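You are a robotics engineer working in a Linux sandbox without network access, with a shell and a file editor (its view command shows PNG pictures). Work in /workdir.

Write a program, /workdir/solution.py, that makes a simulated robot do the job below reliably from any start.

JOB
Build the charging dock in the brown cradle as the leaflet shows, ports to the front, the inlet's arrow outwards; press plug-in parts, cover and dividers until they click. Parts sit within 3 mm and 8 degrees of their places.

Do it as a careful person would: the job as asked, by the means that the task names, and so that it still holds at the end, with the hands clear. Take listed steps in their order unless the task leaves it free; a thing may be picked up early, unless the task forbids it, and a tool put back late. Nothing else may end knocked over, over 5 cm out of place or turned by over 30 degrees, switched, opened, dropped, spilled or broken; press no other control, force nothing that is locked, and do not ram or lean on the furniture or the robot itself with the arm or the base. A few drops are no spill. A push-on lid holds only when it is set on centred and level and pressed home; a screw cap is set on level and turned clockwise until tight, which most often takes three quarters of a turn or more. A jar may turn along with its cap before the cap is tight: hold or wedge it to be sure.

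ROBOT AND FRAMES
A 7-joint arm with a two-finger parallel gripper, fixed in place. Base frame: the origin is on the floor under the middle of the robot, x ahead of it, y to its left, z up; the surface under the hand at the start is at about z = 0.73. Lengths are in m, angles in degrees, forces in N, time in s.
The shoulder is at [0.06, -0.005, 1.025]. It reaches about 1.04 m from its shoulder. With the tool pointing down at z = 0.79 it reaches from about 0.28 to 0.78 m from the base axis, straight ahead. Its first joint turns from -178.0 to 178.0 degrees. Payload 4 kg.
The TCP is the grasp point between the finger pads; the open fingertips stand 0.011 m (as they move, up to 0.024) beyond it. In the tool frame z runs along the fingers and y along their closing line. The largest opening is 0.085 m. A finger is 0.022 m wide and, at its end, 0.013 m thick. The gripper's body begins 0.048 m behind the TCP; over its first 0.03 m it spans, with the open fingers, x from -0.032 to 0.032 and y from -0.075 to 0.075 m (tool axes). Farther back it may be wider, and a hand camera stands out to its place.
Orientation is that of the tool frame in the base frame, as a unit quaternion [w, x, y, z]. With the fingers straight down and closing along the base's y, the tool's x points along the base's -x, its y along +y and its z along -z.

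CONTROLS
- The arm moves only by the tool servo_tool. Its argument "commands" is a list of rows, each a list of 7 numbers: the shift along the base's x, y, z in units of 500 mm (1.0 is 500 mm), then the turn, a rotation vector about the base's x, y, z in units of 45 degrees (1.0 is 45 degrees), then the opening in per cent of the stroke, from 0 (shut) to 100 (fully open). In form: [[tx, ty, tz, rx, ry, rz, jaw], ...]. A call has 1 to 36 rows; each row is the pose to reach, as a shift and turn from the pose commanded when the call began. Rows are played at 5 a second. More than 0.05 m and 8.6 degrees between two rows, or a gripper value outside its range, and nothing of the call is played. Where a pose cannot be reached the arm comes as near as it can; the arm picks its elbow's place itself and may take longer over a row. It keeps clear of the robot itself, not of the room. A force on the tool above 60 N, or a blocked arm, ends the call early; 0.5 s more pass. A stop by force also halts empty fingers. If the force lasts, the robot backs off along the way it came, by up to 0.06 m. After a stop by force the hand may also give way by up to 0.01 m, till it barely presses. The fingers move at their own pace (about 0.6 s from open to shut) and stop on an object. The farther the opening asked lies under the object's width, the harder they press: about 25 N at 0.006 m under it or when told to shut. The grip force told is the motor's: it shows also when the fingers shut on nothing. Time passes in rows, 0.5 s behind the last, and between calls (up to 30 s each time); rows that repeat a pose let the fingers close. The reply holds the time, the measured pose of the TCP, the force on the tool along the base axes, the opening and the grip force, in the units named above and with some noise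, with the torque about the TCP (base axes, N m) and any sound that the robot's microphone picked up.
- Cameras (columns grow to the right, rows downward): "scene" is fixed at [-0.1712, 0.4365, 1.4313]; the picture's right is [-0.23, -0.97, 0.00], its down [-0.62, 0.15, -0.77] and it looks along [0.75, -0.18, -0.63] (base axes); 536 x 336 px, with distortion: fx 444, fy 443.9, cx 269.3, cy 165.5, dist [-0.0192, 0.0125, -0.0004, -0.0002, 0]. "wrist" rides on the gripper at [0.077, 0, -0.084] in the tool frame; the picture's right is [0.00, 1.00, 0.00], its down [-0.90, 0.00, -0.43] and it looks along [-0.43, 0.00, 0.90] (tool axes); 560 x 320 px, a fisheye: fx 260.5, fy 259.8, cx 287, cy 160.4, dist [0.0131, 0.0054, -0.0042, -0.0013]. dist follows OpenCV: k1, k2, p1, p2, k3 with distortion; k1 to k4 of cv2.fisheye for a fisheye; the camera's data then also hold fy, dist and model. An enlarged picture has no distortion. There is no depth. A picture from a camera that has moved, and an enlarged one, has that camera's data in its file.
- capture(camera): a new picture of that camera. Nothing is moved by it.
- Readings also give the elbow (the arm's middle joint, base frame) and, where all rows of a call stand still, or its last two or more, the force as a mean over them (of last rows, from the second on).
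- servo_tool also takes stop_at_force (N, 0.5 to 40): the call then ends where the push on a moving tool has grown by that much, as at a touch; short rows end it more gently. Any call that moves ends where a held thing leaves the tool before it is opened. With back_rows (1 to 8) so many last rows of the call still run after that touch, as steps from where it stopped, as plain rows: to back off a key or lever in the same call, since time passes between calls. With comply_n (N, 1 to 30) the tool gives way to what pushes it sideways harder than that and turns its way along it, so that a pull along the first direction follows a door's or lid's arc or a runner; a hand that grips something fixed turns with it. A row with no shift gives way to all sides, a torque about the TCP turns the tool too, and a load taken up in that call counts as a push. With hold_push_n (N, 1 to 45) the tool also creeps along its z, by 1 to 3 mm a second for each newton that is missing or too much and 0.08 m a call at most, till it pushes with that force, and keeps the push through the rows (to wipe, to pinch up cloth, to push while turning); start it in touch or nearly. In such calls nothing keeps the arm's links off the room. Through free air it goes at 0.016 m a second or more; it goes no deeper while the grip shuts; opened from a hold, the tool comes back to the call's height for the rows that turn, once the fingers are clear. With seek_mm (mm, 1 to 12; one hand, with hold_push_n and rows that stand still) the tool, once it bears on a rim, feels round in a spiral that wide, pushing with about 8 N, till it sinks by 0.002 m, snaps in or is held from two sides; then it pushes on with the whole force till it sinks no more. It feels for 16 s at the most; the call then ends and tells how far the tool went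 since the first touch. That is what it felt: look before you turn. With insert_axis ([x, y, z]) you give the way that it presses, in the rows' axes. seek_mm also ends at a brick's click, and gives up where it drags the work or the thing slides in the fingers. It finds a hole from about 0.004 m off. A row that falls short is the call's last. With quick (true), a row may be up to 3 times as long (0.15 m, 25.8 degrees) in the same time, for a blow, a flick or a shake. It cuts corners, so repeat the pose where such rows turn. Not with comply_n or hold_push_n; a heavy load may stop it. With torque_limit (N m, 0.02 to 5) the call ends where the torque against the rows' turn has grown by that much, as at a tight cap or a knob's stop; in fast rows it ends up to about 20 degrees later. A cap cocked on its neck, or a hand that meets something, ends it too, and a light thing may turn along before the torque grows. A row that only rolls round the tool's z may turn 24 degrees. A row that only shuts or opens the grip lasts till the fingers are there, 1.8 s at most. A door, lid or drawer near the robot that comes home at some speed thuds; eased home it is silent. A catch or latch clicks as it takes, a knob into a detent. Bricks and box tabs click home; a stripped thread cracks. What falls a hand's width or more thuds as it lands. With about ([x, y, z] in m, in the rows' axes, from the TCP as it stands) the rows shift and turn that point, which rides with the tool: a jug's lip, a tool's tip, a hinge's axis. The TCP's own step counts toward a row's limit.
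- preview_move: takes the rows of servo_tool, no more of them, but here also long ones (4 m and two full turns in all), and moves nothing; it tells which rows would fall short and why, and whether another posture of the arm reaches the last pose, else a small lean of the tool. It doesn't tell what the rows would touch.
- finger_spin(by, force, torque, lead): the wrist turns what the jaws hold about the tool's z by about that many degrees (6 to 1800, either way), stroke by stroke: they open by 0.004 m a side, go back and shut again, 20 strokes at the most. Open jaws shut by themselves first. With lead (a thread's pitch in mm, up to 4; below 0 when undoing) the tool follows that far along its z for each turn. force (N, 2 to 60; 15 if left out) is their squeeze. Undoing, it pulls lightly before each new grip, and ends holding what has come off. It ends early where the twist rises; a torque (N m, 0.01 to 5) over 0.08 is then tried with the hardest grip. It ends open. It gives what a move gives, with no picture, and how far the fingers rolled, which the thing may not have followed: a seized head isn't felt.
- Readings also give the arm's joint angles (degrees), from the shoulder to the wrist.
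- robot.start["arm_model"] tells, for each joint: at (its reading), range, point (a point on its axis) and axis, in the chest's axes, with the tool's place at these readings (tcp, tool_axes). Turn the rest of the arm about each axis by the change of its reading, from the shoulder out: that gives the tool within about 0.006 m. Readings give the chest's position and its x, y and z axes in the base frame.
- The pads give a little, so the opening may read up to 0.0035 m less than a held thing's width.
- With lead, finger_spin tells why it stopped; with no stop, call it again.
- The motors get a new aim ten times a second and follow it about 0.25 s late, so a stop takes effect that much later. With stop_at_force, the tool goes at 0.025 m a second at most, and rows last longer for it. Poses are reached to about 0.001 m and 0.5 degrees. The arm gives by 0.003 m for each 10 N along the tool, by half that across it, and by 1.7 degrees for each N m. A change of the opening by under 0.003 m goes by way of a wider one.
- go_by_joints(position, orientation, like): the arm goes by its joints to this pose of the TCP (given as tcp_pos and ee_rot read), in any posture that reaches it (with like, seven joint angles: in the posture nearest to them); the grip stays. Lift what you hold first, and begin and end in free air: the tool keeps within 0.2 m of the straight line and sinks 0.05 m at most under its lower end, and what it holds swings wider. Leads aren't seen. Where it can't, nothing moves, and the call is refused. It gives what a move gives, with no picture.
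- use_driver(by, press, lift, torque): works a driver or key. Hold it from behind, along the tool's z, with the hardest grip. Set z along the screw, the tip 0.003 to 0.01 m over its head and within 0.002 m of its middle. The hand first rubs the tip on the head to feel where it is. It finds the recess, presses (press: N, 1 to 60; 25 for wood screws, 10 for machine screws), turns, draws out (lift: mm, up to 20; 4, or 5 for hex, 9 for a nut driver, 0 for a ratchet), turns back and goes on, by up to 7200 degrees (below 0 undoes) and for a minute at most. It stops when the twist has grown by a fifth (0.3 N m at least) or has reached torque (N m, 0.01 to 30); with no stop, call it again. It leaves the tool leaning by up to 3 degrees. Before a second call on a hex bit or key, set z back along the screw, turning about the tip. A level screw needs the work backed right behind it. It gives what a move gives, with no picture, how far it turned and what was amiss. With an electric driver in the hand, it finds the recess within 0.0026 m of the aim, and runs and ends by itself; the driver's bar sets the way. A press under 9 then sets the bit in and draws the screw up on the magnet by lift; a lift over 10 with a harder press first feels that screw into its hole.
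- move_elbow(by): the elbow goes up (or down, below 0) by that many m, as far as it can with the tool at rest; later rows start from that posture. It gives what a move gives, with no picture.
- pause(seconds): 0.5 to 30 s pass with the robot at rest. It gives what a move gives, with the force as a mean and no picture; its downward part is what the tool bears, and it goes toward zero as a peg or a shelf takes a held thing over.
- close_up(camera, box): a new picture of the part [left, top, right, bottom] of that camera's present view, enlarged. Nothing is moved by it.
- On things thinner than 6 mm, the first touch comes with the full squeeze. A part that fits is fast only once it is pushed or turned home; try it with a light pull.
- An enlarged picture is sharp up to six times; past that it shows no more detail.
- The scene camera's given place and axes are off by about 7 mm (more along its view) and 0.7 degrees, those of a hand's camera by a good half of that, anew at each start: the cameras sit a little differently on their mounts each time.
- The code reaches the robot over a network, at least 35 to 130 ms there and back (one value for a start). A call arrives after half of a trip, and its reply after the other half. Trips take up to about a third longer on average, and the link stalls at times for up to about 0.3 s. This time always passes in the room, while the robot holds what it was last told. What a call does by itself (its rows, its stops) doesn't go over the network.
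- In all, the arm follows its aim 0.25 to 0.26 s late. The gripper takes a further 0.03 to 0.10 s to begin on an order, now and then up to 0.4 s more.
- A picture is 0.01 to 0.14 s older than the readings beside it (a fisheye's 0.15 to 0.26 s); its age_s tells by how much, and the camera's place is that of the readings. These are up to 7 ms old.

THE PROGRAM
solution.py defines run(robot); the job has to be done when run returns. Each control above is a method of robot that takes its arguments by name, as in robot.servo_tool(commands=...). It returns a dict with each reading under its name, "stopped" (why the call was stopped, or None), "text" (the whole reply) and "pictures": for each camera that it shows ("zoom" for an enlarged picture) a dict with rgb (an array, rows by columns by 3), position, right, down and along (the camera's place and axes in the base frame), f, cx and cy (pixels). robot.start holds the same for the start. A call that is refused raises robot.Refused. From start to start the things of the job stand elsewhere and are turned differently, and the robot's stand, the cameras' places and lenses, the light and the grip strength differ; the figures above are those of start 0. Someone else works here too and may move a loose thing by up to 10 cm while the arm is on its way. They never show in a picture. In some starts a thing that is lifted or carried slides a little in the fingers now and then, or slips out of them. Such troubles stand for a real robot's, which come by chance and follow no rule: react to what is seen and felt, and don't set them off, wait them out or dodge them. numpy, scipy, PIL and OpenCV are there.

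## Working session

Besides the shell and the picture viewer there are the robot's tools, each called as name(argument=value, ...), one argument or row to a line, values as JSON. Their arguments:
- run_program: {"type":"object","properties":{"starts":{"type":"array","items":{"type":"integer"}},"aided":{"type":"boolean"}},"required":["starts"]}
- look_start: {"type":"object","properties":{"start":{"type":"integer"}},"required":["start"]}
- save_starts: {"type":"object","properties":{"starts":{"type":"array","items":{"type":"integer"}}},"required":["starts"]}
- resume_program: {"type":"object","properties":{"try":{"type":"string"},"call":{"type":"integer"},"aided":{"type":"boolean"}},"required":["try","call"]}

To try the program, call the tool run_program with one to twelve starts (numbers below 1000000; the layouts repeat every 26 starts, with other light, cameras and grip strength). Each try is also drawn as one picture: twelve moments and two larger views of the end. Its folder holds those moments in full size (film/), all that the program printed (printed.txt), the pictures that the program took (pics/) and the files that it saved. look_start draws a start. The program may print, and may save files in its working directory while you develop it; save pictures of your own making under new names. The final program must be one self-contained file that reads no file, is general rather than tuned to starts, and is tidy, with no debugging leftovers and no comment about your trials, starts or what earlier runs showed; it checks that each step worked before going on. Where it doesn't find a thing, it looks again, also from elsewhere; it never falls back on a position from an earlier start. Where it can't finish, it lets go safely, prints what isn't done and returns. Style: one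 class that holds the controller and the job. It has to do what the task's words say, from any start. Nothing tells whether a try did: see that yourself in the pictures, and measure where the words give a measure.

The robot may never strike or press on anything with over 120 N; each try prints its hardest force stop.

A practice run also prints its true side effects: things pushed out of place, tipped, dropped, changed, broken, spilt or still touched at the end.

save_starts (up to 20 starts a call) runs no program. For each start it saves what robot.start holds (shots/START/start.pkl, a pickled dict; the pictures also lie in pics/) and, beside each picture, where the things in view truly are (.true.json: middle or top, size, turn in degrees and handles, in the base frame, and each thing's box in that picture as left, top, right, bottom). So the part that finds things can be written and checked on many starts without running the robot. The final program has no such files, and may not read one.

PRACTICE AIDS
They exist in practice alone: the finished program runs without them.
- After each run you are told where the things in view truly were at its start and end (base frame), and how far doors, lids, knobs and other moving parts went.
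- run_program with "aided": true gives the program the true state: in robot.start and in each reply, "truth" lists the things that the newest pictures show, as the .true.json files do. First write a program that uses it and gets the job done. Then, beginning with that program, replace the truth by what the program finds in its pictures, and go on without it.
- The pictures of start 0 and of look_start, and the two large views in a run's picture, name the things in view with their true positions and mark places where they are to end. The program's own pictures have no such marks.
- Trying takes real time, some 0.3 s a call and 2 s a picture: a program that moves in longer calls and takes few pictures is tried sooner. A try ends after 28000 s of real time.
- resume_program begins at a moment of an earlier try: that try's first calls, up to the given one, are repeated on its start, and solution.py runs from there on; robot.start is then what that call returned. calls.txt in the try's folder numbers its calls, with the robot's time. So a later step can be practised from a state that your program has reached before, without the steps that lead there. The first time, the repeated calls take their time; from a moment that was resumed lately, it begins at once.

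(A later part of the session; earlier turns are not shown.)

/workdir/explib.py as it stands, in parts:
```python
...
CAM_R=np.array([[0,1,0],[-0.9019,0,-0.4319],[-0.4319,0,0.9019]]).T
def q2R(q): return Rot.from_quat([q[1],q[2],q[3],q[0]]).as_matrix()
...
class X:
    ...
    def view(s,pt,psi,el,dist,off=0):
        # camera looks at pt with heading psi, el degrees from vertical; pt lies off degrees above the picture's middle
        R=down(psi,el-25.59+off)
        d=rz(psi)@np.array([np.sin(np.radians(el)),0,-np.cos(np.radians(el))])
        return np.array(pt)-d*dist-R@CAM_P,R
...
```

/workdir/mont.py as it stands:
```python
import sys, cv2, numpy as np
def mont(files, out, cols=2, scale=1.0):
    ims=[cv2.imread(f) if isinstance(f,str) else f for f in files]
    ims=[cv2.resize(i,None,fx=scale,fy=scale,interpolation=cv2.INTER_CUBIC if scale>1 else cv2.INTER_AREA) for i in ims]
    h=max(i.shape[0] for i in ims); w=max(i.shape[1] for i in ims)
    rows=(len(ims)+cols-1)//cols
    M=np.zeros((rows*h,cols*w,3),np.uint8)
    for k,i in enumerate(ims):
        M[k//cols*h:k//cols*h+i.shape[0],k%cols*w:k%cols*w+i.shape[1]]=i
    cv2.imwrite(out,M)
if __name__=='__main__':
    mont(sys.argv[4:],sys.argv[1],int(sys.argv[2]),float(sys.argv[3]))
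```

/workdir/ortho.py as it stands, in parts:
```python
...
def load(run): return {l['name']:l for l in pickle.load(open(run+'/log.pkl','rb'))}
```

run_program(
  starts=[0],
)

```text
start 0: the program ran to its end; ended at 107 s after 84 calls; force stops 0; side effects: none; picture: runs/008_start0/film.png
truly, at the start (base frame, m): dock case middle [0.449, 0.518, 0.738], turned -45.0 degrees; main board middle [0.808, 0.141, 0.739], turned -104.0 degrees; mains inlet middle [0.342, 0.529, 0.743], turned -143.0 degrees; insulating wall middle [0.403, 0.423, 0.751], turned -45.0 degrees; small fan middle [0.619, 0.368, 0.753], turned -80.0 degrees; fuse carrier middle [0.508, 0.631, 0.742], turned -118.0 degrees; heat sink middle [0.646, 0.218, 0.743], turned -82.0 degrees; heat sink middle [0.455, 0.208, 0.743], turned -66.0 degrees; blue port module middle [0.51, 0.189, 0.742], turned 91.0 degrees; orange port module middle [0.341, 0.323, 0.743], turned -94.0 degrees; blue port module middle [0.57, 0.14, 0.738], turned 34.0 degrees; blue port module middle [0.714, 0.232, 0.737], turned 140.0 degrees; orange port module middle [0.724, 0.182, 0.743], turned -11.0 degrees; dock cover middle [0.685, 0.075, 0.748], turned 133.0 degrees; teal divider middle [0.47, 0.356, 0.765], turned -45.0 degrees; teal divider middle [0.503, 0.323, 0.765], turned -45.0 degrees
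truly, at the end (base frame, m): dock case middle [0.449, 0.518, 0.738], turned -45.0 degrees; main board middle [0.808, 0.141, 0.739], turned -104.0 degrees; mains inlet middle [0.342, 0.529, 0.743], turned -143.0 degrees; insulating wall middle [0.403, 0.423, 0.751], turned -45.0 degrees; small fan middle [0.619, 0.368, 0.753], turned -80.0 degrees; fuse carrier middle [0.508, 0.631, 0.742], turned -118.0 degrees; heat sink middle [0.646, 0.218, 0.743], turned -82.0 degrees; heat sink middle [0.455, 0.208, 0.743], turned -66.0 degrees; blue port module middle [0.51, 0.189, 0.742], turned 91.0 degrees; orange port module middle [0.341, 0.323, 0.743], turned -94.0 degrees; blue port module middle [0.57, 0.14, 0.738], turned 34.0 degrees; blue port module middle [0.714, 0.232, 0.737], turned 140.0 degrees; orange port module middle [0.724, 0.182, 0.743], turned -11.0 degrees; dock cover middle [0.685, 0.075, 0.748], turned 133.0 degrees; teal divider middle [0.47, 0.356, 0.765], turned -45.0 degrees; teal divider middle [0.503, 0.323, 0.765], turned -45.0 degrees
0.3 -0.5]      [ 1.   0.3 -0.5]17.670169830322266
move [0.5236 0.2593 0.828 ] err [ 1.  -0.2 -0.6] [0.15 0.06 0.08] j [15.9, 45.4, -22.7, 85.1, 19.7, 53.5, 90.8] F [-0.5, -0.5, -0.2] w 0.0855 0.0 t 22.4
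      [ 1.1 -0.  -0.5]      [ 1.1 -0.  -0.5]      [ 1.  -0.  -0.5]21.378215551376343
move [0.5232 0.259  0.828 ] err [ 0.2  0.2 -0.4] [0.15 0.06 0.08] j [16.0, 45.3, -22.7, 85.3, 19.7, 53.4, 90.7] F [0.2, -0.1, 0.5] w 0.0855 0.1 t 26.4
      [ 0.4  0.2 -0.3]      [ 0.4  0.2 -0.3]      [ 0.4  0.2 -0.3]25.04813575744629
move [0.6639 0.1182 0.88  ] err [ 0.5  0.3 -0.7] [-0.08  0.08 -0.08] j [5.7, 50.6, -12.3, 59.9, 10.2, 70.6, 73.0] F [-0.8, -0.3, -1.6] w 0.0855 0.0 t 31.5
      [ 0.5  0.3 -0.2]      [ 0.5  0.3 -0.3]      [ 0.5  0.3 -0.3]28.997794151306152
move [0.6639 0.1182 0.83  ] err [ 0.6 -1.1  1.1] [-0.24 -0.08 -0.08] j [5.5, 53.4, -12.0, 63.5, 10.8, 64.1, 72.4] F [0.2, 0.3, 0.4] w 0.0855 0.1 t 36.5
      [ 0.9 -0.9  1.8]      [ 0.8 -0.9  1.7]      [ 0.8 -0.9  1.7]32.72544479370117
{'stopped': None, 'text': 'taken', 'taken': ''}
go [0.8118 0.1395 0.841 ] err [ 0.2  0.4 -0.1] [-0.01  0.15 -0.11] j [11.8, 75.0, -3.5, 12.9, 7.7, 84.0, 152.2] dq [-0.  1. -4. -1.  3.  1. -0.] t 44.6
go [0.5749 0.1054 0.8522] err [-0.6  0.3 -0.3] [-0.15 -0.32 -0.19] j [23.7, 32.1, 0.0, 118.7, 87.6, 21.0, 59.1] dq [ 0.  0.  0.  0.  1.  0. -1.] t 51.5
go [0.5916 0.0103 0.8522] err [0.3 0.3 0.3] [-0.03 -0.11 -0.17] j [-14.0, 33.7, -1.2, 114.8, -75.1, 25.1, -63.8] dq [-1.  0. -1.  0. -0. -1.  0.] t 62.3
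go [0.6614 0.2014 0.8564] err [ 0.   0.4 -0.2] [-0.1  -0.1  -0.05] j [9.9, 64.8, -1.8, 35.9, -15.2, 91.1, 125.5] dq [-0.  0. -2.  0.  2. -0. -0.] t 74.2
go [0.5783 0.3956 0.8369] err [-0.5  0.6  0.1] [-0.08 -0.17 -0.16] j [48.9, 55.4, 0.7, 62.1, 27.1, 62.4, 83.6] dq [ 0.  0.  1.  0. -0. -0.  0.] t 78.8
go [0.4832 0.3597 0.8876] err [-0.2 -0.3  0.2] [-0.17 -0.05 -0.08] j [37.9, 32.7, 0.3, 95.2, -7.6, 37.5, 22.7] dq [ 0. -0.  0.  0. -0.  0.  0.] t 84.0
cannot look [0.50835891 0.63018229 0.742     ] -25 55 0.2
go [0.4911 0.5931 0.8298] err [-0.4 -0.4  0. ] [-0.12  0.19  0.34] j [58.7, 56.6, 15.6, 59.9, -23.8, 47.7, -153.3] dq [ 0. -0.  1.  0. -2.  1.  1.] t 94.8
go [0.3558 0.4747 0.8224] err [-0.2  0.1  0.2] [-0.18  0.06  0.06] j [43.6, 41.3, -1.0, 101.1, -50.4, 32.8, -77.2] dq [-1.  0. -1. -0.  1. -0. -1.] t 100.7
go [0.6384 0.324  0.8369] err [ 0.6 -0.   0.1] [-0.01  0.11  0.02] j [18.4, 61.7, 1.1, 48.0, -26.2, 75.3, -75.0] dq [ 0.  0.  1. -0. -1.  0.  1.] t 105.2
115.4984221458435
```

```bash
cd /workdir/runs/008*; head -32 printed.txt | cut -c1-400; python3 ../../mont.py ../../tmp/a.png 5 0.65 cover1.png cover2.png blue2.png blue3.png or2.png sink2.png sink4.png fan1.png fan2.png fuse1.png fuse2.png inlet2.png board3.png leafr.png leafl.png
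```

```text
{'stopped': None, 'would fall short': 'row 1, 2 (row 1: joint 6, 7 at its end (1 is at the shoulder); short by 0.002 m and 41.0 degrees; another posture of the arm reaches the last pose)', 'pictures': {}}
would fall short: row 1, 2 (row 1: joint 6, 7 at its end (1 is at the shoulder); short by 0.002 m and 41.0 degrees; another posture of the arm reaches the last pose)
every row is in reach
would fall short: row 1, 2 (row 1: joint 4 at its end (1 is at the shoulder); short by 0.048 m and 0.0 degrees; no clear posture reaches the last pose from here)
move [0.5232 0.2604 0.88  ] err [ 0.4  1.6 -0.7] [ 0.04  0.11 -0.03] j [15.8, 41.5, -23.8, 81.7, 17.8, 60.6, 91.9] F [-1.1, -0.6, 0.2] w 0.0855 0.0 t 2.0
      [ 0.5  1.2 -0.4]      [ 0.5  1.2 -0.4]      [ 0.5  1.2 -0.4]4.832029819488525
move [0.5232 0.2604 0.83  ] err [ 2.3  1.2 -2.3] [0.19 0.17 0.08] j [16.1, 45.6, -22.6, 84.6, 19.6, 53.8, 90.8] F [-0.5, 0.2, -0.1] w 0.0855 0.0 t 6.2
      [ 2.3  0.8 -2. ]      [ 2.3  0.7 -2.1]      [ 2.3  0.7 -2.1]8.30843997001648
move [0.5232 0.2604 0.828 ] err [ 1.6  0.8 -1.7] [0.19 0.17 0.08] j [16.2, 45.6, -22.6, 84.9, 19.7, 53.5, 90.7] F [0.8, 0.7, -0.5] w 0.0855 0.2 t 10.3
      [ 2.1  0.8 -1.3]      [ 2.1  0.8 -1.3]      [ 2.1  0.8 -1.3]11.641256093978882
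move [0.5236 0.26   0.828 ] err [ 1.7  1.2 -1.3] [0.15 0.06 0.08] j [16.1, 45.6, -22.6, 84.8, 19.7, 53.5, 90.7] F [-0.4, -0.4, 0.1] w 0.0855 0.0 t 14.3
      [ 1.7  1.2 -1.3]      [ 1.7  1.2 -1.3]      [ 1.7  1.2 -1.3]14.99831223487854
move [0.5239 0.2597 0.828 ] err [ 1.   0.2 -0.5] [0.15 0.06 0.08] j [16.0, 45.4, -22.6, 84.9, 19.7, 53.6, 90.8] F [0.1, 0.1, -0.4] w 0.0855 0.1 t 18.3
      [ 1.   0.3 -0.5]      [ 1.   0.3 -0.5]      [ 1.   0.3 -0.5]17.670169830322266
move [0.5236 0.2593 0.828 ] err [ 1.  -0.2 -0.6] [0.15 0.06 0.08] j [15.9, 45.4, -22.7, 85.1, 19.7, 53.5, 90.8] F [-0.5, -0.5, -0.2] w 0.0855 0.0 t 22.4
      [ 1.1 -0.  -0.5]      [ 1.1 -0.  -0.5]      [ 1.  -0.  -0.5]21.378215551376343
move [0.5232 0.259  0.828 ] err [ 0.2  0.2 -0.4] [0.15 0.06 0.08] j [16.0, 45.3, -22.7, 85.3, 19.7, 53.4, 90.7] F [0.2, -0.1, 0.5] w 0.0855 0.1 t 26.4
      [ 0.4  0.2 -0.3]      [ 0.4  0.2 -0.3]      [ 0.4  0.2 -0.3]25.04813575744629
move [0.6639 0.1182 0.88  ] err [ 0.5  0.3 -0.7] [-0.08  0.08 -0.08] j [5.7, 50.6, -12.3, 59.9, 10.2, 70.6, 73.0] F [-0.8, -0.3, -1.6] w 0.0855 0.0 t 31.5
      [ 0.5  0.3 -0.2]      [ 0.5  0.3 -0.3]      [ 0.5  0.3 -0.3]28.997794151306152
move [0.6639 0.1182 0.83  ] err [ 0.6 -1.1  1.1] [-0.24 -0.08 -0.08] j [5.5, 53.4, -12.0, 63.5, 10.8, 64.1, 72.4] F [0.2, 0.3, 0.4] w 0.0855 0.1 t 36.5
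      [ 0.9 -0.9  1.8]      [ 0.8 -0.9  1.7]      [ 0.8 -0.9  1.7]32.72544479370117
{'stopped': None, 'text': 'taken', 'taken': ''}
go [0.8118 0.1395 0.841 ] err [ 0.2  0.4 -0.1] [-0.01  0.15 -0.11] j [11.8, 75.0, -3.5, 12.9, 7.7, 84.0, 152.2] dq [-0.  1. -4. -1.  3.  1. -0.] t 44.6
go [0.5749 0.1054 0.8522] err [-0.6  0.3 -0.3] [-0.15 -0.32 -0.19] j [23.7, 32.1, 0.0, 118.7, 87.6, 21.0, 59.1] dq [ 0.  0.  0.  0.  1.  0. -1.] t 51.5
go [0.5916 0.0103 0.8522] err [0.3 0.3 0.3] [-0.03 -0.11 -0.17] j [-14.0, 33.7, -1.2, 114.8, -75.1, 25.1, -63.8] dq [-1.  0. -1.  0. -0. -1.  0.] t 62.3
go [0.6614 0.2014 0.8564] err [ 0.   0.4 -0.2] [-0.1  -0.1  -0.05] j [9.9, 64.8, -1.8, 35.9, -15.2, 91.1, 125.5] dq [-0.  0. -2.  0.  2. -0. -0.] t 74.2
go [0.5783 0.3956 0.8369] err [-0.5  0.6  0.1] [-0.08 -0.17 -0.16] j [48.9, 55.4, 0.7, 62.1, 27.1, 62.4, 83.6] dq [ 0.  0.  1.  0. -0. -0.  0.] t 78.8
go [0.4832 0.3597 0.8876] err [-0.2 -0.3  0.2] [-0.17 -0.05 -0.08] j [37.9, 32.7, 0.3, 95.2, -7.6, 37.5, 22.7] dq [ 0. -0.  0.  0. -0.  0.  0.] t 84.0
cannot look [0.50835891 0.63018229 0.742     ] -25 55 0.2
go [0.4911 0.5931 0.8298] err [-0.4 -0.4  0. ] [-0.12  0.19  0.34] j [58.7, 56.6, 15.6, 59.9, -23.8, 47.7, -153.3] dq [ 0. -0.  1.  0. -2.  1.  1.] t 94.8
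go [0.3558 0.4747 0.8224] err [-0.2  0.1  0.2] [-0.18  0.06  0.06] j [43.6, 41.3, -1.0, 101.1, -50.4, 32.8, -77.2] dq [-1.  0. -1. -0.  1. -0. -1.] t 100.7[ WARN:0@0.126] global loadsave.cpp:275 findDecoder imread_('fuse1.png'): can't open/read file: check file path/integrity
[ WARN:0@0.171] global loadsave.cpp:275 findDecoder imread_('leafl.png'): can't open/read file: check file path/integrity
Traceback (most recent call last):
  File "/workdir/runs/008_start0/../../mont.py", line 12, in <module>
    mont(sys.argv[4:],sys.argv[1],int(sys.argv[2]),float(sys.argv[3]))
    ~~~~^^^^^^^^^^^^^^^^^^^^^^^^^^^^^^^^^^^^^^^^^^^^^^^^^^^^^^^^^^^^^^
  File "/workdir/runs/008_start0/../../mont.py", line 4, in mont
    ims=[cv2.resize(i,None,fx=scale,fy=scale,interpolation=cv2.INTER_CUBIC if scale>1 else cv2.INTER_AREA) for i in ims]
         ~~~~~~~~~~^^^^^^^^^^^^^^^^^^^^^^^^^^^^^^^^^^^^^^^^^^^^^^^^^^^^^^^^^^^^^^^^^^^^^^^^^^^^^^^^^^^^^^^
cv2.error: OpenCV(4.12.0) /io/opencv/modules/imgproc/src/resize.cpp:4208: error: (-215:Assertion failed) !ssize.empty() in function 'resize'
```

```bash
cd /workdir/runs/008*; python3 ../../mont.py ../../tmp/a.png 5 0.6 cover1.png cover2.png blue2.png blue3.png or2.png sink2.png sink4.png fan1.png fan2.png fuse2.png inlet2.png board3.png leafr.png fix7.png fix8.png
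```

```text
(no output)
```

View /workdir/tmp/a.png

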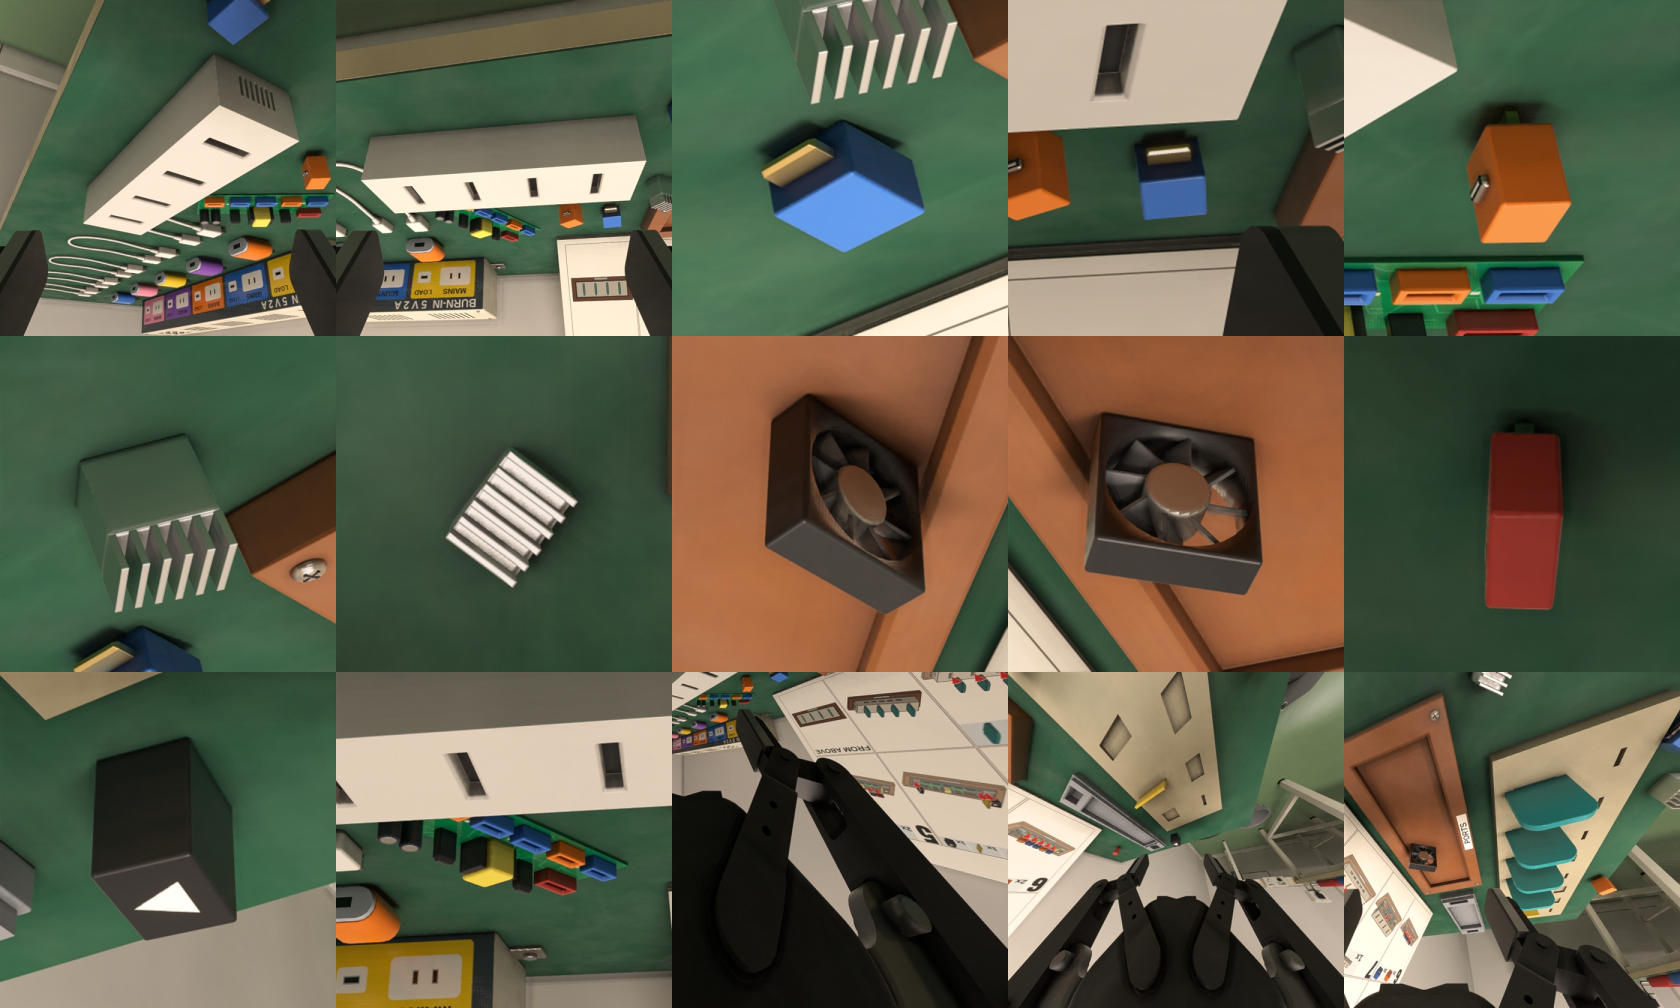

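```bash
cd /workdir; mkdir -p src; cat > src/10_geom.py <<'EOF'
import itertools
from types import SimpleNamespace as Record

import cv2
import numpy as np
from scipy import ndimage
from scipy.spatial.transform import Rotation


# ---------------------------------------------------------------- geometry

def turn(axis, degrees):
    """Rotation matrix about axis 0, 1 or 2."""
    c, s = np.cos(np.radians(degrees)), np.sin(np.radians(degrees))
    i, j = (axis + 1) % 3, (axis + 2) % 3
    R = np.eye(3)
    R[i, i], R[i, j], R[j, i], R[j, j] = c, -s, s, c
    return R


def pose(p=(0, 0, 0), R=np.eye(3)):
    T = np.eye(4)
    T[:3, :3], T[:3, 3] = R, p
    return T


def flat(x, y, z=0.0, yaw=0.0):
    """A level pose."""
    return pose((x, y, z), turn(2, yaw))


def inverse(T):
    return pose(-T[:3, :3].T @ T[:3, 3], T[:3, :3].T)


def apply(T, points):
    return np.asarray(points, float) @ T[:3, :3].T + T[:3, 3]


def shifted(T, d):
    return pose(T[:3, 3] + d, T[:3, :3])


def rotation(vector):
    """Rotation matrix of a rotation vector in degrees."""
    return Rotation.from_rotvec(vector, degrees=True).as_matrix()


def rotation_vector(R):
    return Rotation.from_matrix(R).as_rotvec(degrees=True)


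def angle_between(A, B):
    return np.degrees(np.arccos(np.clip((np.sum(A[:3, :3] * B[:3, :3]) - 1) / 2, -1, 1)))


def yaw_of(T):
    return np.degrees(np.arctan2(T[1, 0], T[0, 0]))


def tilt_of(T):
    return np.degrees(np.arccos(np.clip(T[2, 2], -1, 1)))


def wrapped(degrees):
    return (degrees + 180) % 360 - 180


def unit(v):
    return v / np.maximum(np.linalg.norm(v, axis=-1, keepdims=True), 1e-9)


# A set of boxes is an array of rows: middle (3), half sizes (3), axes (3 x 3, row by row).

SIGNS = np.array(list(itertools.product((-1.0, 1.0), repeat=3)))
NO_BOXES = np.zeros((0, 15))


def box(middle, size, R=np.eye(3)):
    return np.concatenate([middle, np.divide(size, 2), np.ravel(R)])[None]


def placed(boxes, T):
    axes = T[:3, :3] @ boxes[:, 6:].reshape(-1, 3, 3)
    return np.hstack([apply(T, boxes[:, :3]), boxes[:, 3:6], axes.reshape(-1, 9)])


def grown(boxes, by):
    return np.hstack([boxes[:, :3], boxes[:, 3:6] + by, boxes[:, 6:]])


def corners(boxes):
    axes = boxes[:, 6:].reshape(-1, 3, 3)
    return boxes[:, None, :3] + (SIGNS * boxes[:, None, 3:6]) @ axes.transpose(0, 2, 1)


def gap(first, second, far=25.0):
    """Least distance between two sets of boxes, by separating axes; below 0 where they overlap."""
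    if not len(first) or not len(second):
        return far
    spans = [(np.abs(b[:, 6:].reshape(-1, 3, 3)) @ b[:, 3:6, None])[..., 0] for b in (first, second)]
    apart = np.abs(first[:, None, :3] - second[:, :3]) - spans[0][:, None] - spans[1]
    i, j = np.nonzero(apart.max(2) < far)
    if not len(i):
        return far
    a, b = first[i], second[j]
    A, B = (c[:, 6:].reshape(-1, 3, 3).transpose(0, 2, 1) for c in (a, b))
    across = np.cross(A[:, :, None], B[:, None]).reshape(-1, 9, 3)
    across = np.where(np.linalg.norm(across, axis=2, keepdims=True) > 0.05, unit(across), A[:, :1])
    axes = np.concatenate([A, B, across], 1)
    room = np.abs(axes @ (a[:, :3] - b[:, :3])[..., None])
    for c, C in ((a, A), (b, B)):
        room -= np.abs(axes @ C.transpose(0, 2, 1)) @ c[:, 3:6, None]
    return min(far, room.max(1).min())


def hidden(points, eye, boxes):
    """Which points have one of the boxes between them and the eye."""
    if not len(boxes) or not len(points):
        return np.zeros(len(points), bool)
    axes = boxes[:, 6:].reshape(-1, 3, 3)
    start = (eye - boxes[:, None, :3]) @ axes
    way = (points - eye) @ axes
    way[np.abs(way) < 1e-9] = 1e-9
    a, b = (-boxes[:, None, 3:6] - start) / way, (boxes[:, None, 3:6] - start) / way
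    enter, leave = np.minimum(a, b).max(2), np.maximum(a, b).min(2)
    return ((enter < leave) & (enter < 1) & (leave > 0)).any(0)
EOF
cat > src/30_edges.py <<'EOF'


# ---------------------------------------------------------------- fitting shapes to pictures

def make_view(rgb, camera, f, cx, cy, hand=NO_BOXES):
    """A pinhole picture; hand holds the boxes that block its view, in the camera's frame."""
    image = rgb.astype(np.float32)
    return Record(camera=camera, f=f, middle=np.array([cx, cy]), size=np.array(rgb.shape[1::-1]), hand=hand,
                  blurred=[cv2.GaussianBlur(image, (0, 0), s) for s in (0.8, 1.5, 3.0)])


def project(view, points):
    """Pixels and depths of points."""
    local = (points - view.camera[:3, 3]) @ view.camera[:3, :3]
    return local[..., :2] / np.maximum(local[..., 2:], 1.0) * view.f + view.middle, local[..., 2]


def inside(view, pixels, border=3):
    return ((pixels > border) & (pixels < view.size - 1 - border)).all(-1)


def sample(image, pixels):
    """Values of an image at pixels of any shape."""
    at = pixels.reshape(-1, 2).astype(np.float32)
    count = len(at)
    at = np.resize(at, (count // 1024 + 1, 1024, 2))
    values = cv2.remap(image, at, None, cv2.INTER_LINEAR, borderMode=cv2.BORDER_REPLICATE)
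    return values.reshape((-1,) + image.shape[2:])[:count].reshape(pixels.shape[:-1] + image.shape[2:])


def outline(shape, T, view, screens=NO_BOXES):
    """The points of a shape's edges that a view shows, with the edges' normals in the picture."""
    R, eye = T[:3, :3], view.camera[:3, 3]
    points, along = apply(T, shape.points), shape.along @ R.T
    first, second = shape.faces[:, 0] @ R.T, shape.faces[:, 1] @ R.T
    rays = unit(points - eye)
    facing = np.stack([-(first * rays).sum(1), -(second * rays).sum(1)])
    crease = facing.min(0) > 0
    side = unit(np.cross(along, rays))
    side *= np.sign((side * (first + second)).sum(1, keepdims=True))
    points = points + shape.radius[:, None] * np.where(crease[:, None], unit(first + second), side)
    pixels, depth = project(view, points)
    keep = (facing.max(0) > 0.02) & ~(crease & (facing.min(0) < 0.1)) & inside(view, pixels) & (depth > 20)
    index = np.nonzero(keep & (np.abs((along * rays).sum(1)) < 0.97))[0]
    screens = np.vstack([grown(placed(shape.boxes, T), -0.45), screens, placed(view.hand, view.camera)])
    index = index[~hidden(points[index], eye, screens)]
    tangent = unit(project(view, points[index] + 0.1 * along[index])[0] - pixels[index])
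    return Record(index=index, points=points[index], pixels=pixels[index], depth=depth[index], tangent=tangent,
                  normal=tangent[:, ::-1] * (-1, 1), crease=crease[index])


def match_edges(shape, T, view, screens, reach):
    """For each outline point, the way (mm) to the picture's edge within reach and how that edge moves with it."""
    seen = outline(shape, T, view, screens)
    if not len(seen.index):
        return None
    scale = view.f / seen.depth
    step = np.maximum(reach * scale / 7, 0.45)
    image = view.blurred[int(np.searchsorted((1.3, 2.6), np.median(step)))]
    offsets = np.arange(-9, 10) * step[:, None]
    line = seen.pixels[:, None] + offsets[..., None] * seen.normal[:, None]
    spread = (np.maximum(step, 1.5)[:, None] * seen.tangent)[:, None]
    profile = sample(image, np.stack([line - spread, line, line + spread])).mean(0)
    slope = np.linalg.norm(profile[:, 2:] - profile[:, :-2], axis=2)
    strength = slope / (np.linalg.norm(profile[:, 1:-1], axis=2) + 60) / np.minimum(step, 1.0)[:, None]
    peak = (slope[:, 1:-1] >= slope[:, :-2]) & (slope[:, 1:-1] > slope[:, 2:])
    merit = peak * np.sqrt(np.minimum(strength[:, 1:-1], 0.25)) * np.exp(-0.5 * (np.arange(-7, 8) / 5.5) ** 2)
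    rows, best = np.arange(len(merit)), merit.argmax(1) + 1
    before, at, after = (slope[rows, best + k] for k in (-1, 0, 1))
    fine = np.clip(0.5 * (before - after) / np.minimum(before - 2 * at + after, -1e-6), -0.5, 0.5)
    seen.miss = (best - 8 + fine) * step / scale
    seen.weight = np.clip((strength[rows, best] - 0.015) / 0.05, 0, 1) * (merit.max(1) > 0)
    seen.grain = 1 / scale
    slant = (seen.normal * (seen.pixels - view.middle)).sum(1) / view.f
    seen.pull = np.column_stack([seen.normal, -slant]) @ view.camera[:3, :3].T
    return seen


def twist_rows(seen, about):
    """How the misses change with a shift (mm) and a turn (degrees) about a point."""
    return np.hstack([seen.pull, np.radians(np.cross(seen.points - about, seen.pull))])


def robust_weights(seen, miss, reach):
    width = np.maximum(0.45 * reach, 0.9 * seen.grain)
    return seen.weight / (1 + (miss / width) ** 2) ** 2 / (0.2 ** 2 + seen.grain ** 2)


def fit(shape, T, views, screens=NO_BOXES, reaches=(3, 2, 1.2, 0.7), prior=None):
    """Moves a shape till its edges lie on those of the views; returns the pose and the share of edges found.

    prior is (pose, axes, six standard deviations along and about these axes).
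    """
    anchor, axes, spread = prior or (T, np.eye(3), (8, 8, 8, 25, 25, 25))
    frame = np.kron(np.eye(2), axes)
    stiffness = frame @ np.diag(1 / np.square(np.array(spread, float))) @ frame.T
    for reach in reaches:
        found = [s for s in (match_edges(shape, T, v, screens, reach) for v in views) if s is not None]
        if not found:
            return T, 0.0
        about = apply(T, shape.middle)
        rows = [twist_rows(s, about) for s in found]
        off = np.concatenate([about - apply(anchor, shape.middle), rotation_vector(T[:3, :3] @ anchor[:3, :3].T)])
        twist = np.zeros(6)
        for slack in (3, 1.5, 1):
            H, g = stiffness.copy(), -stiffness @ off
            for s, J in zip(found, rows):
                w = robust_weights(s, s.miss - J @ twist, reach * slack)
                H += J.T @ (J * w[:, None])
                g += J.T @ (w * s.miss)
            twist = np.linalg.solve(H, g)
        T = pose(about + twist[:3], rotation(twist[3:])) @ pose(-about) @ T
    return T, support(shape, T, views, screens)


def support(shape, T, views, screens=NO_BOXES):
    """The share of a shape's visible edges that the views bear out."""
    found = [s for s in (match_edges(shape, T, v, screens, 0.8) for v in views) if s is not None]
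    hits = sum((s.weight * np.exp(-0.5 * s.miss ** 2 / (0.3 ** 2 + (0.6 * s.grain) ** 2))).sum() for s in found)
    return hits / (sum(len(s.miss) for s in found) + 6)
EOF
cat > src/20_shapes.py <<'EOF'


# ---------------------------------------------------------------- shapes
# An edge is (start, end, normal of one face, normal of the other face, radius of its rounding).

def block(x, y, length, width, z0, z1, radius=0.0, edges='all'):
    """An upright box, with 'all' its edges, its 'top' ones, those 'above' its foot or 'none'."""
    middle, size, E = np.array([x, y, (z0 + z1) / 2]), np.array([length, width, z1 - z0], float), np.eye(3)
    half, lines = size / 2 - radius, []
    for k, a, b in itertools.product(range(3), (-1, 1), (-1, 1)):
        first, second = a * E[(k + 1) % 3], b * E[(k + 2) % 3]
        level = (first + second)[2]
        if level >= {'all': -1, 'above': 0, 'top': 1, 'none': 2}[edges]:
            at = middle + half * (first + second)
            lines.append((at - half * E[k], at + half * E[k], first, second, radius))
    return box(middle, size), lines


def figure(points, normal=(0, 0, 1)):
    """A closed line on a face."""
    points, normal = np.array(points, float), np.array(normal, float)
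    return NO_BOXES, [(a, b, normal, normal, 0.0) for a, b in zip(points, np.roll(points, -1, 0))]


def rim(x, y, length, width, z):
    """The edge of a pocket or label on a level face."""
    return figure([(x + a * length / 2, y + b * width / 2, z) for a, b in ((-1, -1), (1, -1), (1, 1), (-1, 1))])


def make_shape(spacing, *pieces):
    """Boxes, and points about every spacing mm along the edges."""
    rows = []
    for a, b, first, second, radius in itertools.chain(*(p[1] for p in pieces)):
        length = np.linalg.norm(b - a)
        count = max(1, int(round(min(length / spacing, 4 * np.sqrt(length / spacing)))))
        rows += [np.concatenate([a + (b - a) * (i + 1) / (count + 1), (b - a) / length, first, second, [radius]])
                 for i in range(count)]
    rows, boxes = np.array(rows), np.vstack([p[0] for p in pieces])
    hull = corners(boxes).reshape(-1, 3)
    low, high = hull.min(0), hull.max(0)
    return Record(points=rows[:, :3], along=rows[:, 3:6], faces=rows[:, 6:12].reshape(-1, 2, 3), radius=rows[:, 12],
                  boxes=boxes, hull=hull, middle=(low + high) / 2, size=high - low)
EOF
cat > dims.py <<'EOF'
import pickle,sys,json
for f in ('10_geom','20_shapes','30_edges'): exec(open(f'src/{f}.py').read())
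from scipy.optimize import least_squares
W=flat(403,423,730,-45)
def camT(p):
    return pose(p['position']*1000,Rotation.from_matrix(np.array([p['right'],p['down'],p['along']]).T).as_matrix())
def hand_boxes(w=85):
    tip=24.2-57.15+np.sqrt(57.15**2-(w/2-6.2)**2)
    return np.vstack([box((0,s*(w/2+7),tip-20),(24,16,42)) for s in(-1,1)]+[box((0,s*50,-45),(40,56,50)) for s in(-1,1)]+[box((0,0,-90),(76,90,84))])
CAM=pose((77,0,-85.6),np.array([[0,1,0],[-0.9019,0,-0.4319],[-0.4319,0,0.9019]]).T)
LOG={}
for run in ('005','008'):
    for l in pickle.load(open(f'runs/{run}_start0/log.pkl','rb')):
        p=l['pic']; v=make_view(p['rgb'],inverse(W)@camT(p),p['f'],p['cx'],p['cy'],placed(grown(hand_boxes(),3),inverse(CAM))); v.nominal=v.camera.copy(); v.rgb=p['rgb']; v.box=l['box']
        LOG[run[2]+l['name']]=v
def draw(v,items):
    im=v.rgb[:,:,::-1].copy(); s=4
    for sh,T in items:
        o=outline(sh,T,v)
        for p in o.pixels: cv2.circle(im,tuple(int(round(c*16)) for c in p),16,(0,255,255),-1,cv2.LINE_AA,4)
    return im
def fixed_make(counts):
    def mk(spacing,*pieces):
        rows=[]; es=list(itertools.chain(*(p[1] for p in pieces)))
        if not counts:
            for a,b,*_ in es:
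                L=np.linalg.norm(b-a); counts.append(max(1,int(round(min(L/spacing,4*np.sqrt(L/spacing))))))
        for (a,b,f,s,r),c in zip(es,counts):
            t=(np.arange(c)+1)[:,None]/(c+1); rows.append(np.hstack([a+(b-a)*t,np.tile(np.r_[unit(b-a),f,s,r],(c,1))]))
        rows=np.vstack(rows); boxes=np.vstack([p[0] for p in pieces]); hull=corners(boxes).reshape(-1,3)
        return Record(points=rows[:, :3], along=rows[:, 3:6], faces=rows[:, 6:12].reshape(-1, 2, 3), radius=rows[:, 12],boxes=boxes,middle=(hull.min(0)+hull.max(0))/2)
    return mk
def solve(objs,mount,free_mount,reaches=(4,3,2,1.5,1,0.7,0.6,0.5)):
    # obj: Record(fn,par dict,free list,T list, views list per T, dof)
    for o in objs: o.counts=[]; o.mk=fixed_make(o.counts); o.par0=dict(o.par)
    for reach in reaches:
        for v in LOG.values(): v.camera=v.nominal@mount
        n=6+sum(len(o.free)+6*len(o.T) for o in objs); Js=[];ms=[];ss=[]; k=6; pri=np.zeros(n); pri[:6]=1/100 if free_mount else 1e9; g0=np.zeros(n)
        for o in objs:
            sh=o.fn(o.mk,Record(**o.par)); dP=[]
            for i,f in enumerate(o.free):
                q=dict(o.par); q[f]+=0.01; dP.append((o.fn(o.mk,Record(**q)).points-sh.points)/0.01); pri[k+i]=(1/2**2 if reach<2.5 else 1e3); g0[k+i]=-(o.par[f]-o.par0[f])*pri[k+i]
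            k0=k; k+=len(o.free)
            for T,vs,lev in zip(o.T,o.views,o.level):
                pri[k:k+6]=[.01,.01,1e8,1e8,1e8,.01] if lev else 0.01
                for name in vs:
                    v=LOG[name]; s=match_edges(sh,T,v,getattr(o,'screens',NO_BOXES),reach)
                    if s is None: continue
                    J=np.zeros((len(s.miss),n)); J[:,k:k+6]=twist_rows(s,T[:3,3])
                    C=-twist_rows(s,v.camera[:3,3]); J[:,:3]=C[:,:3]@v.camera[:3,:3]; J[:,3:6]=C[:,3:]@v.camera[:3,:3]
                    for i,d in enumerate(dP): J[:,k0+i]=((d[s.index]@T[:3,:3].T)*s.pull).sum(1)
                    Js.append(J); ss.append(s); s.name=name
                k+=6
        x=np.zeros(n)
        for slack in (3,1.5,1,1):
            H=np.diag(pri); g=g0.copy()
            for J,s in zip(Js,ss):
                w=robust_weights(s,s.miss-J@x,reach*slack); H+=J.T@(J*w[:,None]); g+=J.T@(w*s.miss)
            x=np.linalg.solve(H,g)
        mount=mount@pose(x[:3],rotation(x[3:6])); k=6; sd=np.sqrt(np.diag(np.linalg.inv(H)))
        for o in objs:
            o.sd={}
            for f in o.free: o.par[f]+=x[k]; o.sd[f]=sd[k]; k+=1
            for i,T in enumerate(o.T): o.T[i]=pose(T[:3,3]+x[k:k+3],rotation(x[k+3:k+6])@T[:3,:3]); k+=6
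    for v in LOG.values(): v.camera=v.nominal@mount
    print('mount',mount[:3,3].round(2),rotation_vector(mount[:3,:3]).round(3),sd[:6].round(2))
    for o in objs:
        o.shape=o.fn(o.mk,Record(**o.par))
        print(o.fn.__name__,{f:round(float(o.par[f]),2) if o.sd[f]<0.25 else '%.1f?'%o.par[f] for f in o.free})
        for T,vs in zip(o.T,o.views): print('    ',T[:3,3].round(2),round(yaw_of(T),2),round(tilt_of(T),1),[round(support(o.shape,T,[LOG[n]]),2).item() for n in vs])
    return mount
def obj(fn,par,fixed,*inst):
    return Record(fn=fn,par=par,free=[k for k in par if k not in fixed],T=[i[0] for i in inst],views=[i[1].split() for i in inst],level=[len(i)<3 for i in inst])
def cradle(mk,p): return mk(4,block(0,0,p.L,p.W,0,p.H,p.r,'top'),rim(0,0,p.iL,p.iW,p.iz),rim(0,p.ly,p.lL,p.lW,p.H))
def tray(mk,p):
    return mk(4,block(0,0,p.L,p.W,0,p.H,0,'top'),rim(-3*p.bp,p.by,p.aL,p.aW,p.H),rim(-p.bp,p.by,p.fL,p.fW,p.H),rim(-3.5*p.fp+p.fx,p.fy,p.uL,p.uW,p.H),
       *[rim(i*p.fp+p.fx,p.fy,p.sL,p.sW,p.H) for i in(-2.5,-1.5)],*[rim(i*p.fp+p.fx,p.fy,p.pL,p.pW,p.H) for i in(-.5,.5,1.5,2.5,3.5)])
if __name__=='__main__':
    for k in ('5cradle','5case','5case_l','5blue0','8fix7','8fix8','8leafr','5tray0'):
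        v=LOG[k]; print(k,np.round(v.box,1),v.f,v.middle)
    c=obj(cradle,dict(L=222,W=90,H=16,r=0.3,iL=189,iW=59,iz=14.5,ly=-39,lL=50,lW=9),['r'],(flat(204,101),'5cradle 5cradle_l 5cradle_r 5cradle2 5cradle2_l 5cradle2_r 5leaf 8fix4 8fix5 8fix6 8fix8'))
    t=obj(tray,dict(L=347,W=111,H=14,bp=47,by=24,aL=20,aW=25.4,fL=11.6,fW=31.4,fp=41.1,fx=0,fy=-33,uL=17.2,uW=4,sL=19.4,sW=15.4,pL=13.4,pW=3.6),[],(flat(94,-24),'5tray0 5tray0b 5tray2 5wall 5case 5case2 8fix4 8fix5 8fix6 8fix7 8fix8'))
    m=solve([c,t],np.eye(4),True)
    pickle.dump(m,open('tmp/mount.pkl','wb'))
EOF
python3 dims.py
```

```text
5cradle [165.9  39.7 407.7 281.5] 516.6 [280.3 279.3]
5case [172.3   1.6 400.8 230.1] 519.4 [281.1 398.8]
5case_l [308.3 111.3 390.  192.9] 1650.1 [-135.7  337. ]
5blue0 [254.5 127.9 319.7 193.1] 2089.1 [278.8 278.8]
8fix7 [  0.    0.  425.6 298.1] 130.6 [279.8 279.8]
8fix8 [190.4   0.  515.8 297.6] 294.1 [131.3 309.4]
8leafr [373.3 149.  559.6 320. ] 252.8 [17.6 17.6]
5tray0 [171.1  45.4 400.9 275.2] 551.9 [282.6 280.2]
mount [-0.52  0.3  -1.62] [0.035 0.031 0.18 ] [0.09 0.11 0.08 0.02 0.02 0.01]
cradle {'L': 222.3, 'W': 90.12, 'H': 17.19, 'iL': '189.0?', 'iW': '59.0?', 'iz': '14.5?', 'ly': -39.03, 'lL': 50.32, 'lW': 9.25}
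     [204.35 100.89   0.  ] 0.04 0.0 [0.9, 0.72, 0.78, 0.89, 0.79, 0.83, 0.87, 0.9, 0.8, 0.78, 0.76]
tray {'L': 345.16, 'W': 110.07, 'H': 15.51, 'bp': 46.84, 'by': 24.02, 'aL': 19.64, 'aW': 25.58, 'fL': 12.12, 'fW': 31.51, 'fp': 40.99, 'fx': 0.01, 'fy': -33.04, 'uL': '17.1?', 'uW': 4.24, 'sL': 19.59, 'sW': 15.77, 'pL': 13.24, 'pW': 3.59}
     [ 94.3 -24.1   0. ] 0.07 0.0 [0.63, 0.87, 0.79, 0.76, 0.79, 0.49, 0.77, 0.58, 0.85, 0.88, 0.8]
```

```bash
cd /workdir; python3 - <<'EOF'
from explib import *
for run in ('008','007'):
  seen=set()
  for l in pickle.load(open(f'runs/{run}_start0/log.pkl','rb')):
    if l.get('scene') or tuple(l['tcp']) in seen: continue
    seen.add(tuple(l['tcp']))
    p=l['pic']; R=q2R(l['q']); Rc=Rot.from_matrix(np.array([p['right'],p['down'],p['along']]).T).as_matrix(); Rt=Rc@CAM_R.T
    print(l['name'],'tool z',R[:,2].round(2),'g in tool',(-R[2]).round(2),(Rt.T@(p['position']-l['tcp'])*1000).round(2),np.degrees(Rot.from_matrix(Rt.T@R).as_rotvec()).round(2))
EOF
```

```text
board tool z [ 0.16 -0.04 -0.99] g in tool [0.16 0.   0.99] [ 77.14  -0.21 -85.79] [ 0.08 -0.03  0.06]
cover1 tool z [ 0.55 -0.15 -0.82] g in tool [0.57 0.   0.82] [ 76.4   -0.43 -85.33] [-0.03 -0.13  0.1 ]
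cover2 tool z [ 0.47  0.32 -0.82] g in tool [0.57 0.   0.82] [ 76.81   0.29 -85.69] [-0.01 -0.03  0.11]
sink4 tool z [-0.25  0.25 -0.94] g in tool [-0.35  0.    0.94] [ 77.44  -0.1  -85.91] [ 0.04 -0.06  0.12]
fan1 tool z [ 0.34 -0.24 -0.91] g in tool [ 0.42 -0.    0.91] [ 76.2   -0.15 -85.27] [ 0.1  -0.09  0.01]
fix6 tool z [ 0.16  0.22 -0.96] g in tool [-0.27 -0.    0.96] [ 77.16  -0.22 -85.28] [-0.   -0.14  0.13]
fuse2 tool z [ 0.14  0.3  -0.94] g in tool [ 0.33 -0.    0.94] [ 7.652e+01 -3.000e-02 -8.586e+01] [-0.14 -0.07  0.06]
inlet2 tool z [-0.13  0.47 -0.87] g in tool [ 0.49 -0.    0.87] [ 7.672e+01  8.000e-02 -8.534e+01] [-0.1  -0.07  0.04]
fan2 tool z [-0.18  0.37 -0.91] g in tool [ 0.41 -0.    0.91] [ 75.6    0.51 -85.03] [-0.11 -0.1   0.07]
tip0 tool z [ 0.  0. -1.] g in tool [-0. -0.  1.] [ 77.13  -0.23 -85.42] [ 0.02 -0.04  0.07]
tip10 tool z [ 0.  0. -1.] g in tool [-0. -0.  1.] [ 77.07  -0.32 -85.81] [ 0.01 -0.05  0.06]
tip20 tool z [ 0.  0. -1.] g in tool [-0. -0.  1.] [ 76.99  -0.09 -85.42] [ 0.01 -0.05  0.07]
tip35 tool z [ 0.  0. -1.] g in tool [-0. -0.  1.] [ 77.05  -0.34 -85.53] [ 0.09 -0.08  0.07]
tip70 tool z [ 0.  0. -1.] g in tool [ 0. -0.  1.] [ 76.91  -0.19 -85.59] [ 0.12 -0.1   0.04]
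tip100 tool z [ 0.  0. -1.] g in tool [ 0. -0.  1.] [ 77.06  -0.35 -85.81] [ 0.04 -0.01 -0.02]
```

```bash
cd /workdir; cat > t1.py <<'EOF'
from dims import *
m=pickle.load(open('tmp/mount.pkl','rb'))
CAM84=pose((77,0,-84),CAM[:3,:3])
L={l['name']:l for l in pickle.load(open('runs/007_start0/log.pkl','rb'))}
LOG.clear()
ws={'tip0':0,'tip10':8.1,'tip20':16.7,'tip35':30.1,'tip70':60.3,'tip100':85.1}
for n in ws:
    p=L[n]['pic']; v=make_view(p['rgb'],CAM84.copy(),p['f'],p['cx'],p['cy']); v.nominal=CAM84; v.rgb=p['rgb']; LOG[n]=v; v.camera=CAM84@m
ims=[]
for n,w in ws.items():
    tip=24.2-57.15+np.sqrt(57.15**2-(w/2-6.2)**2)
    sh=make_shape(2,*[block(0,s*(w/2+3.2+.6),22,6.35,tip-37.5,tip) for s in(-1,1)])
    ims.append(draw(LOG[n],[(sh,np.eye(4))]))
from mont import mont
mont(ims[:4:2]+ims[4:5],'tmp/a.png',3,1)
EOF
python3 t1.py
```

```text
(no output)
```

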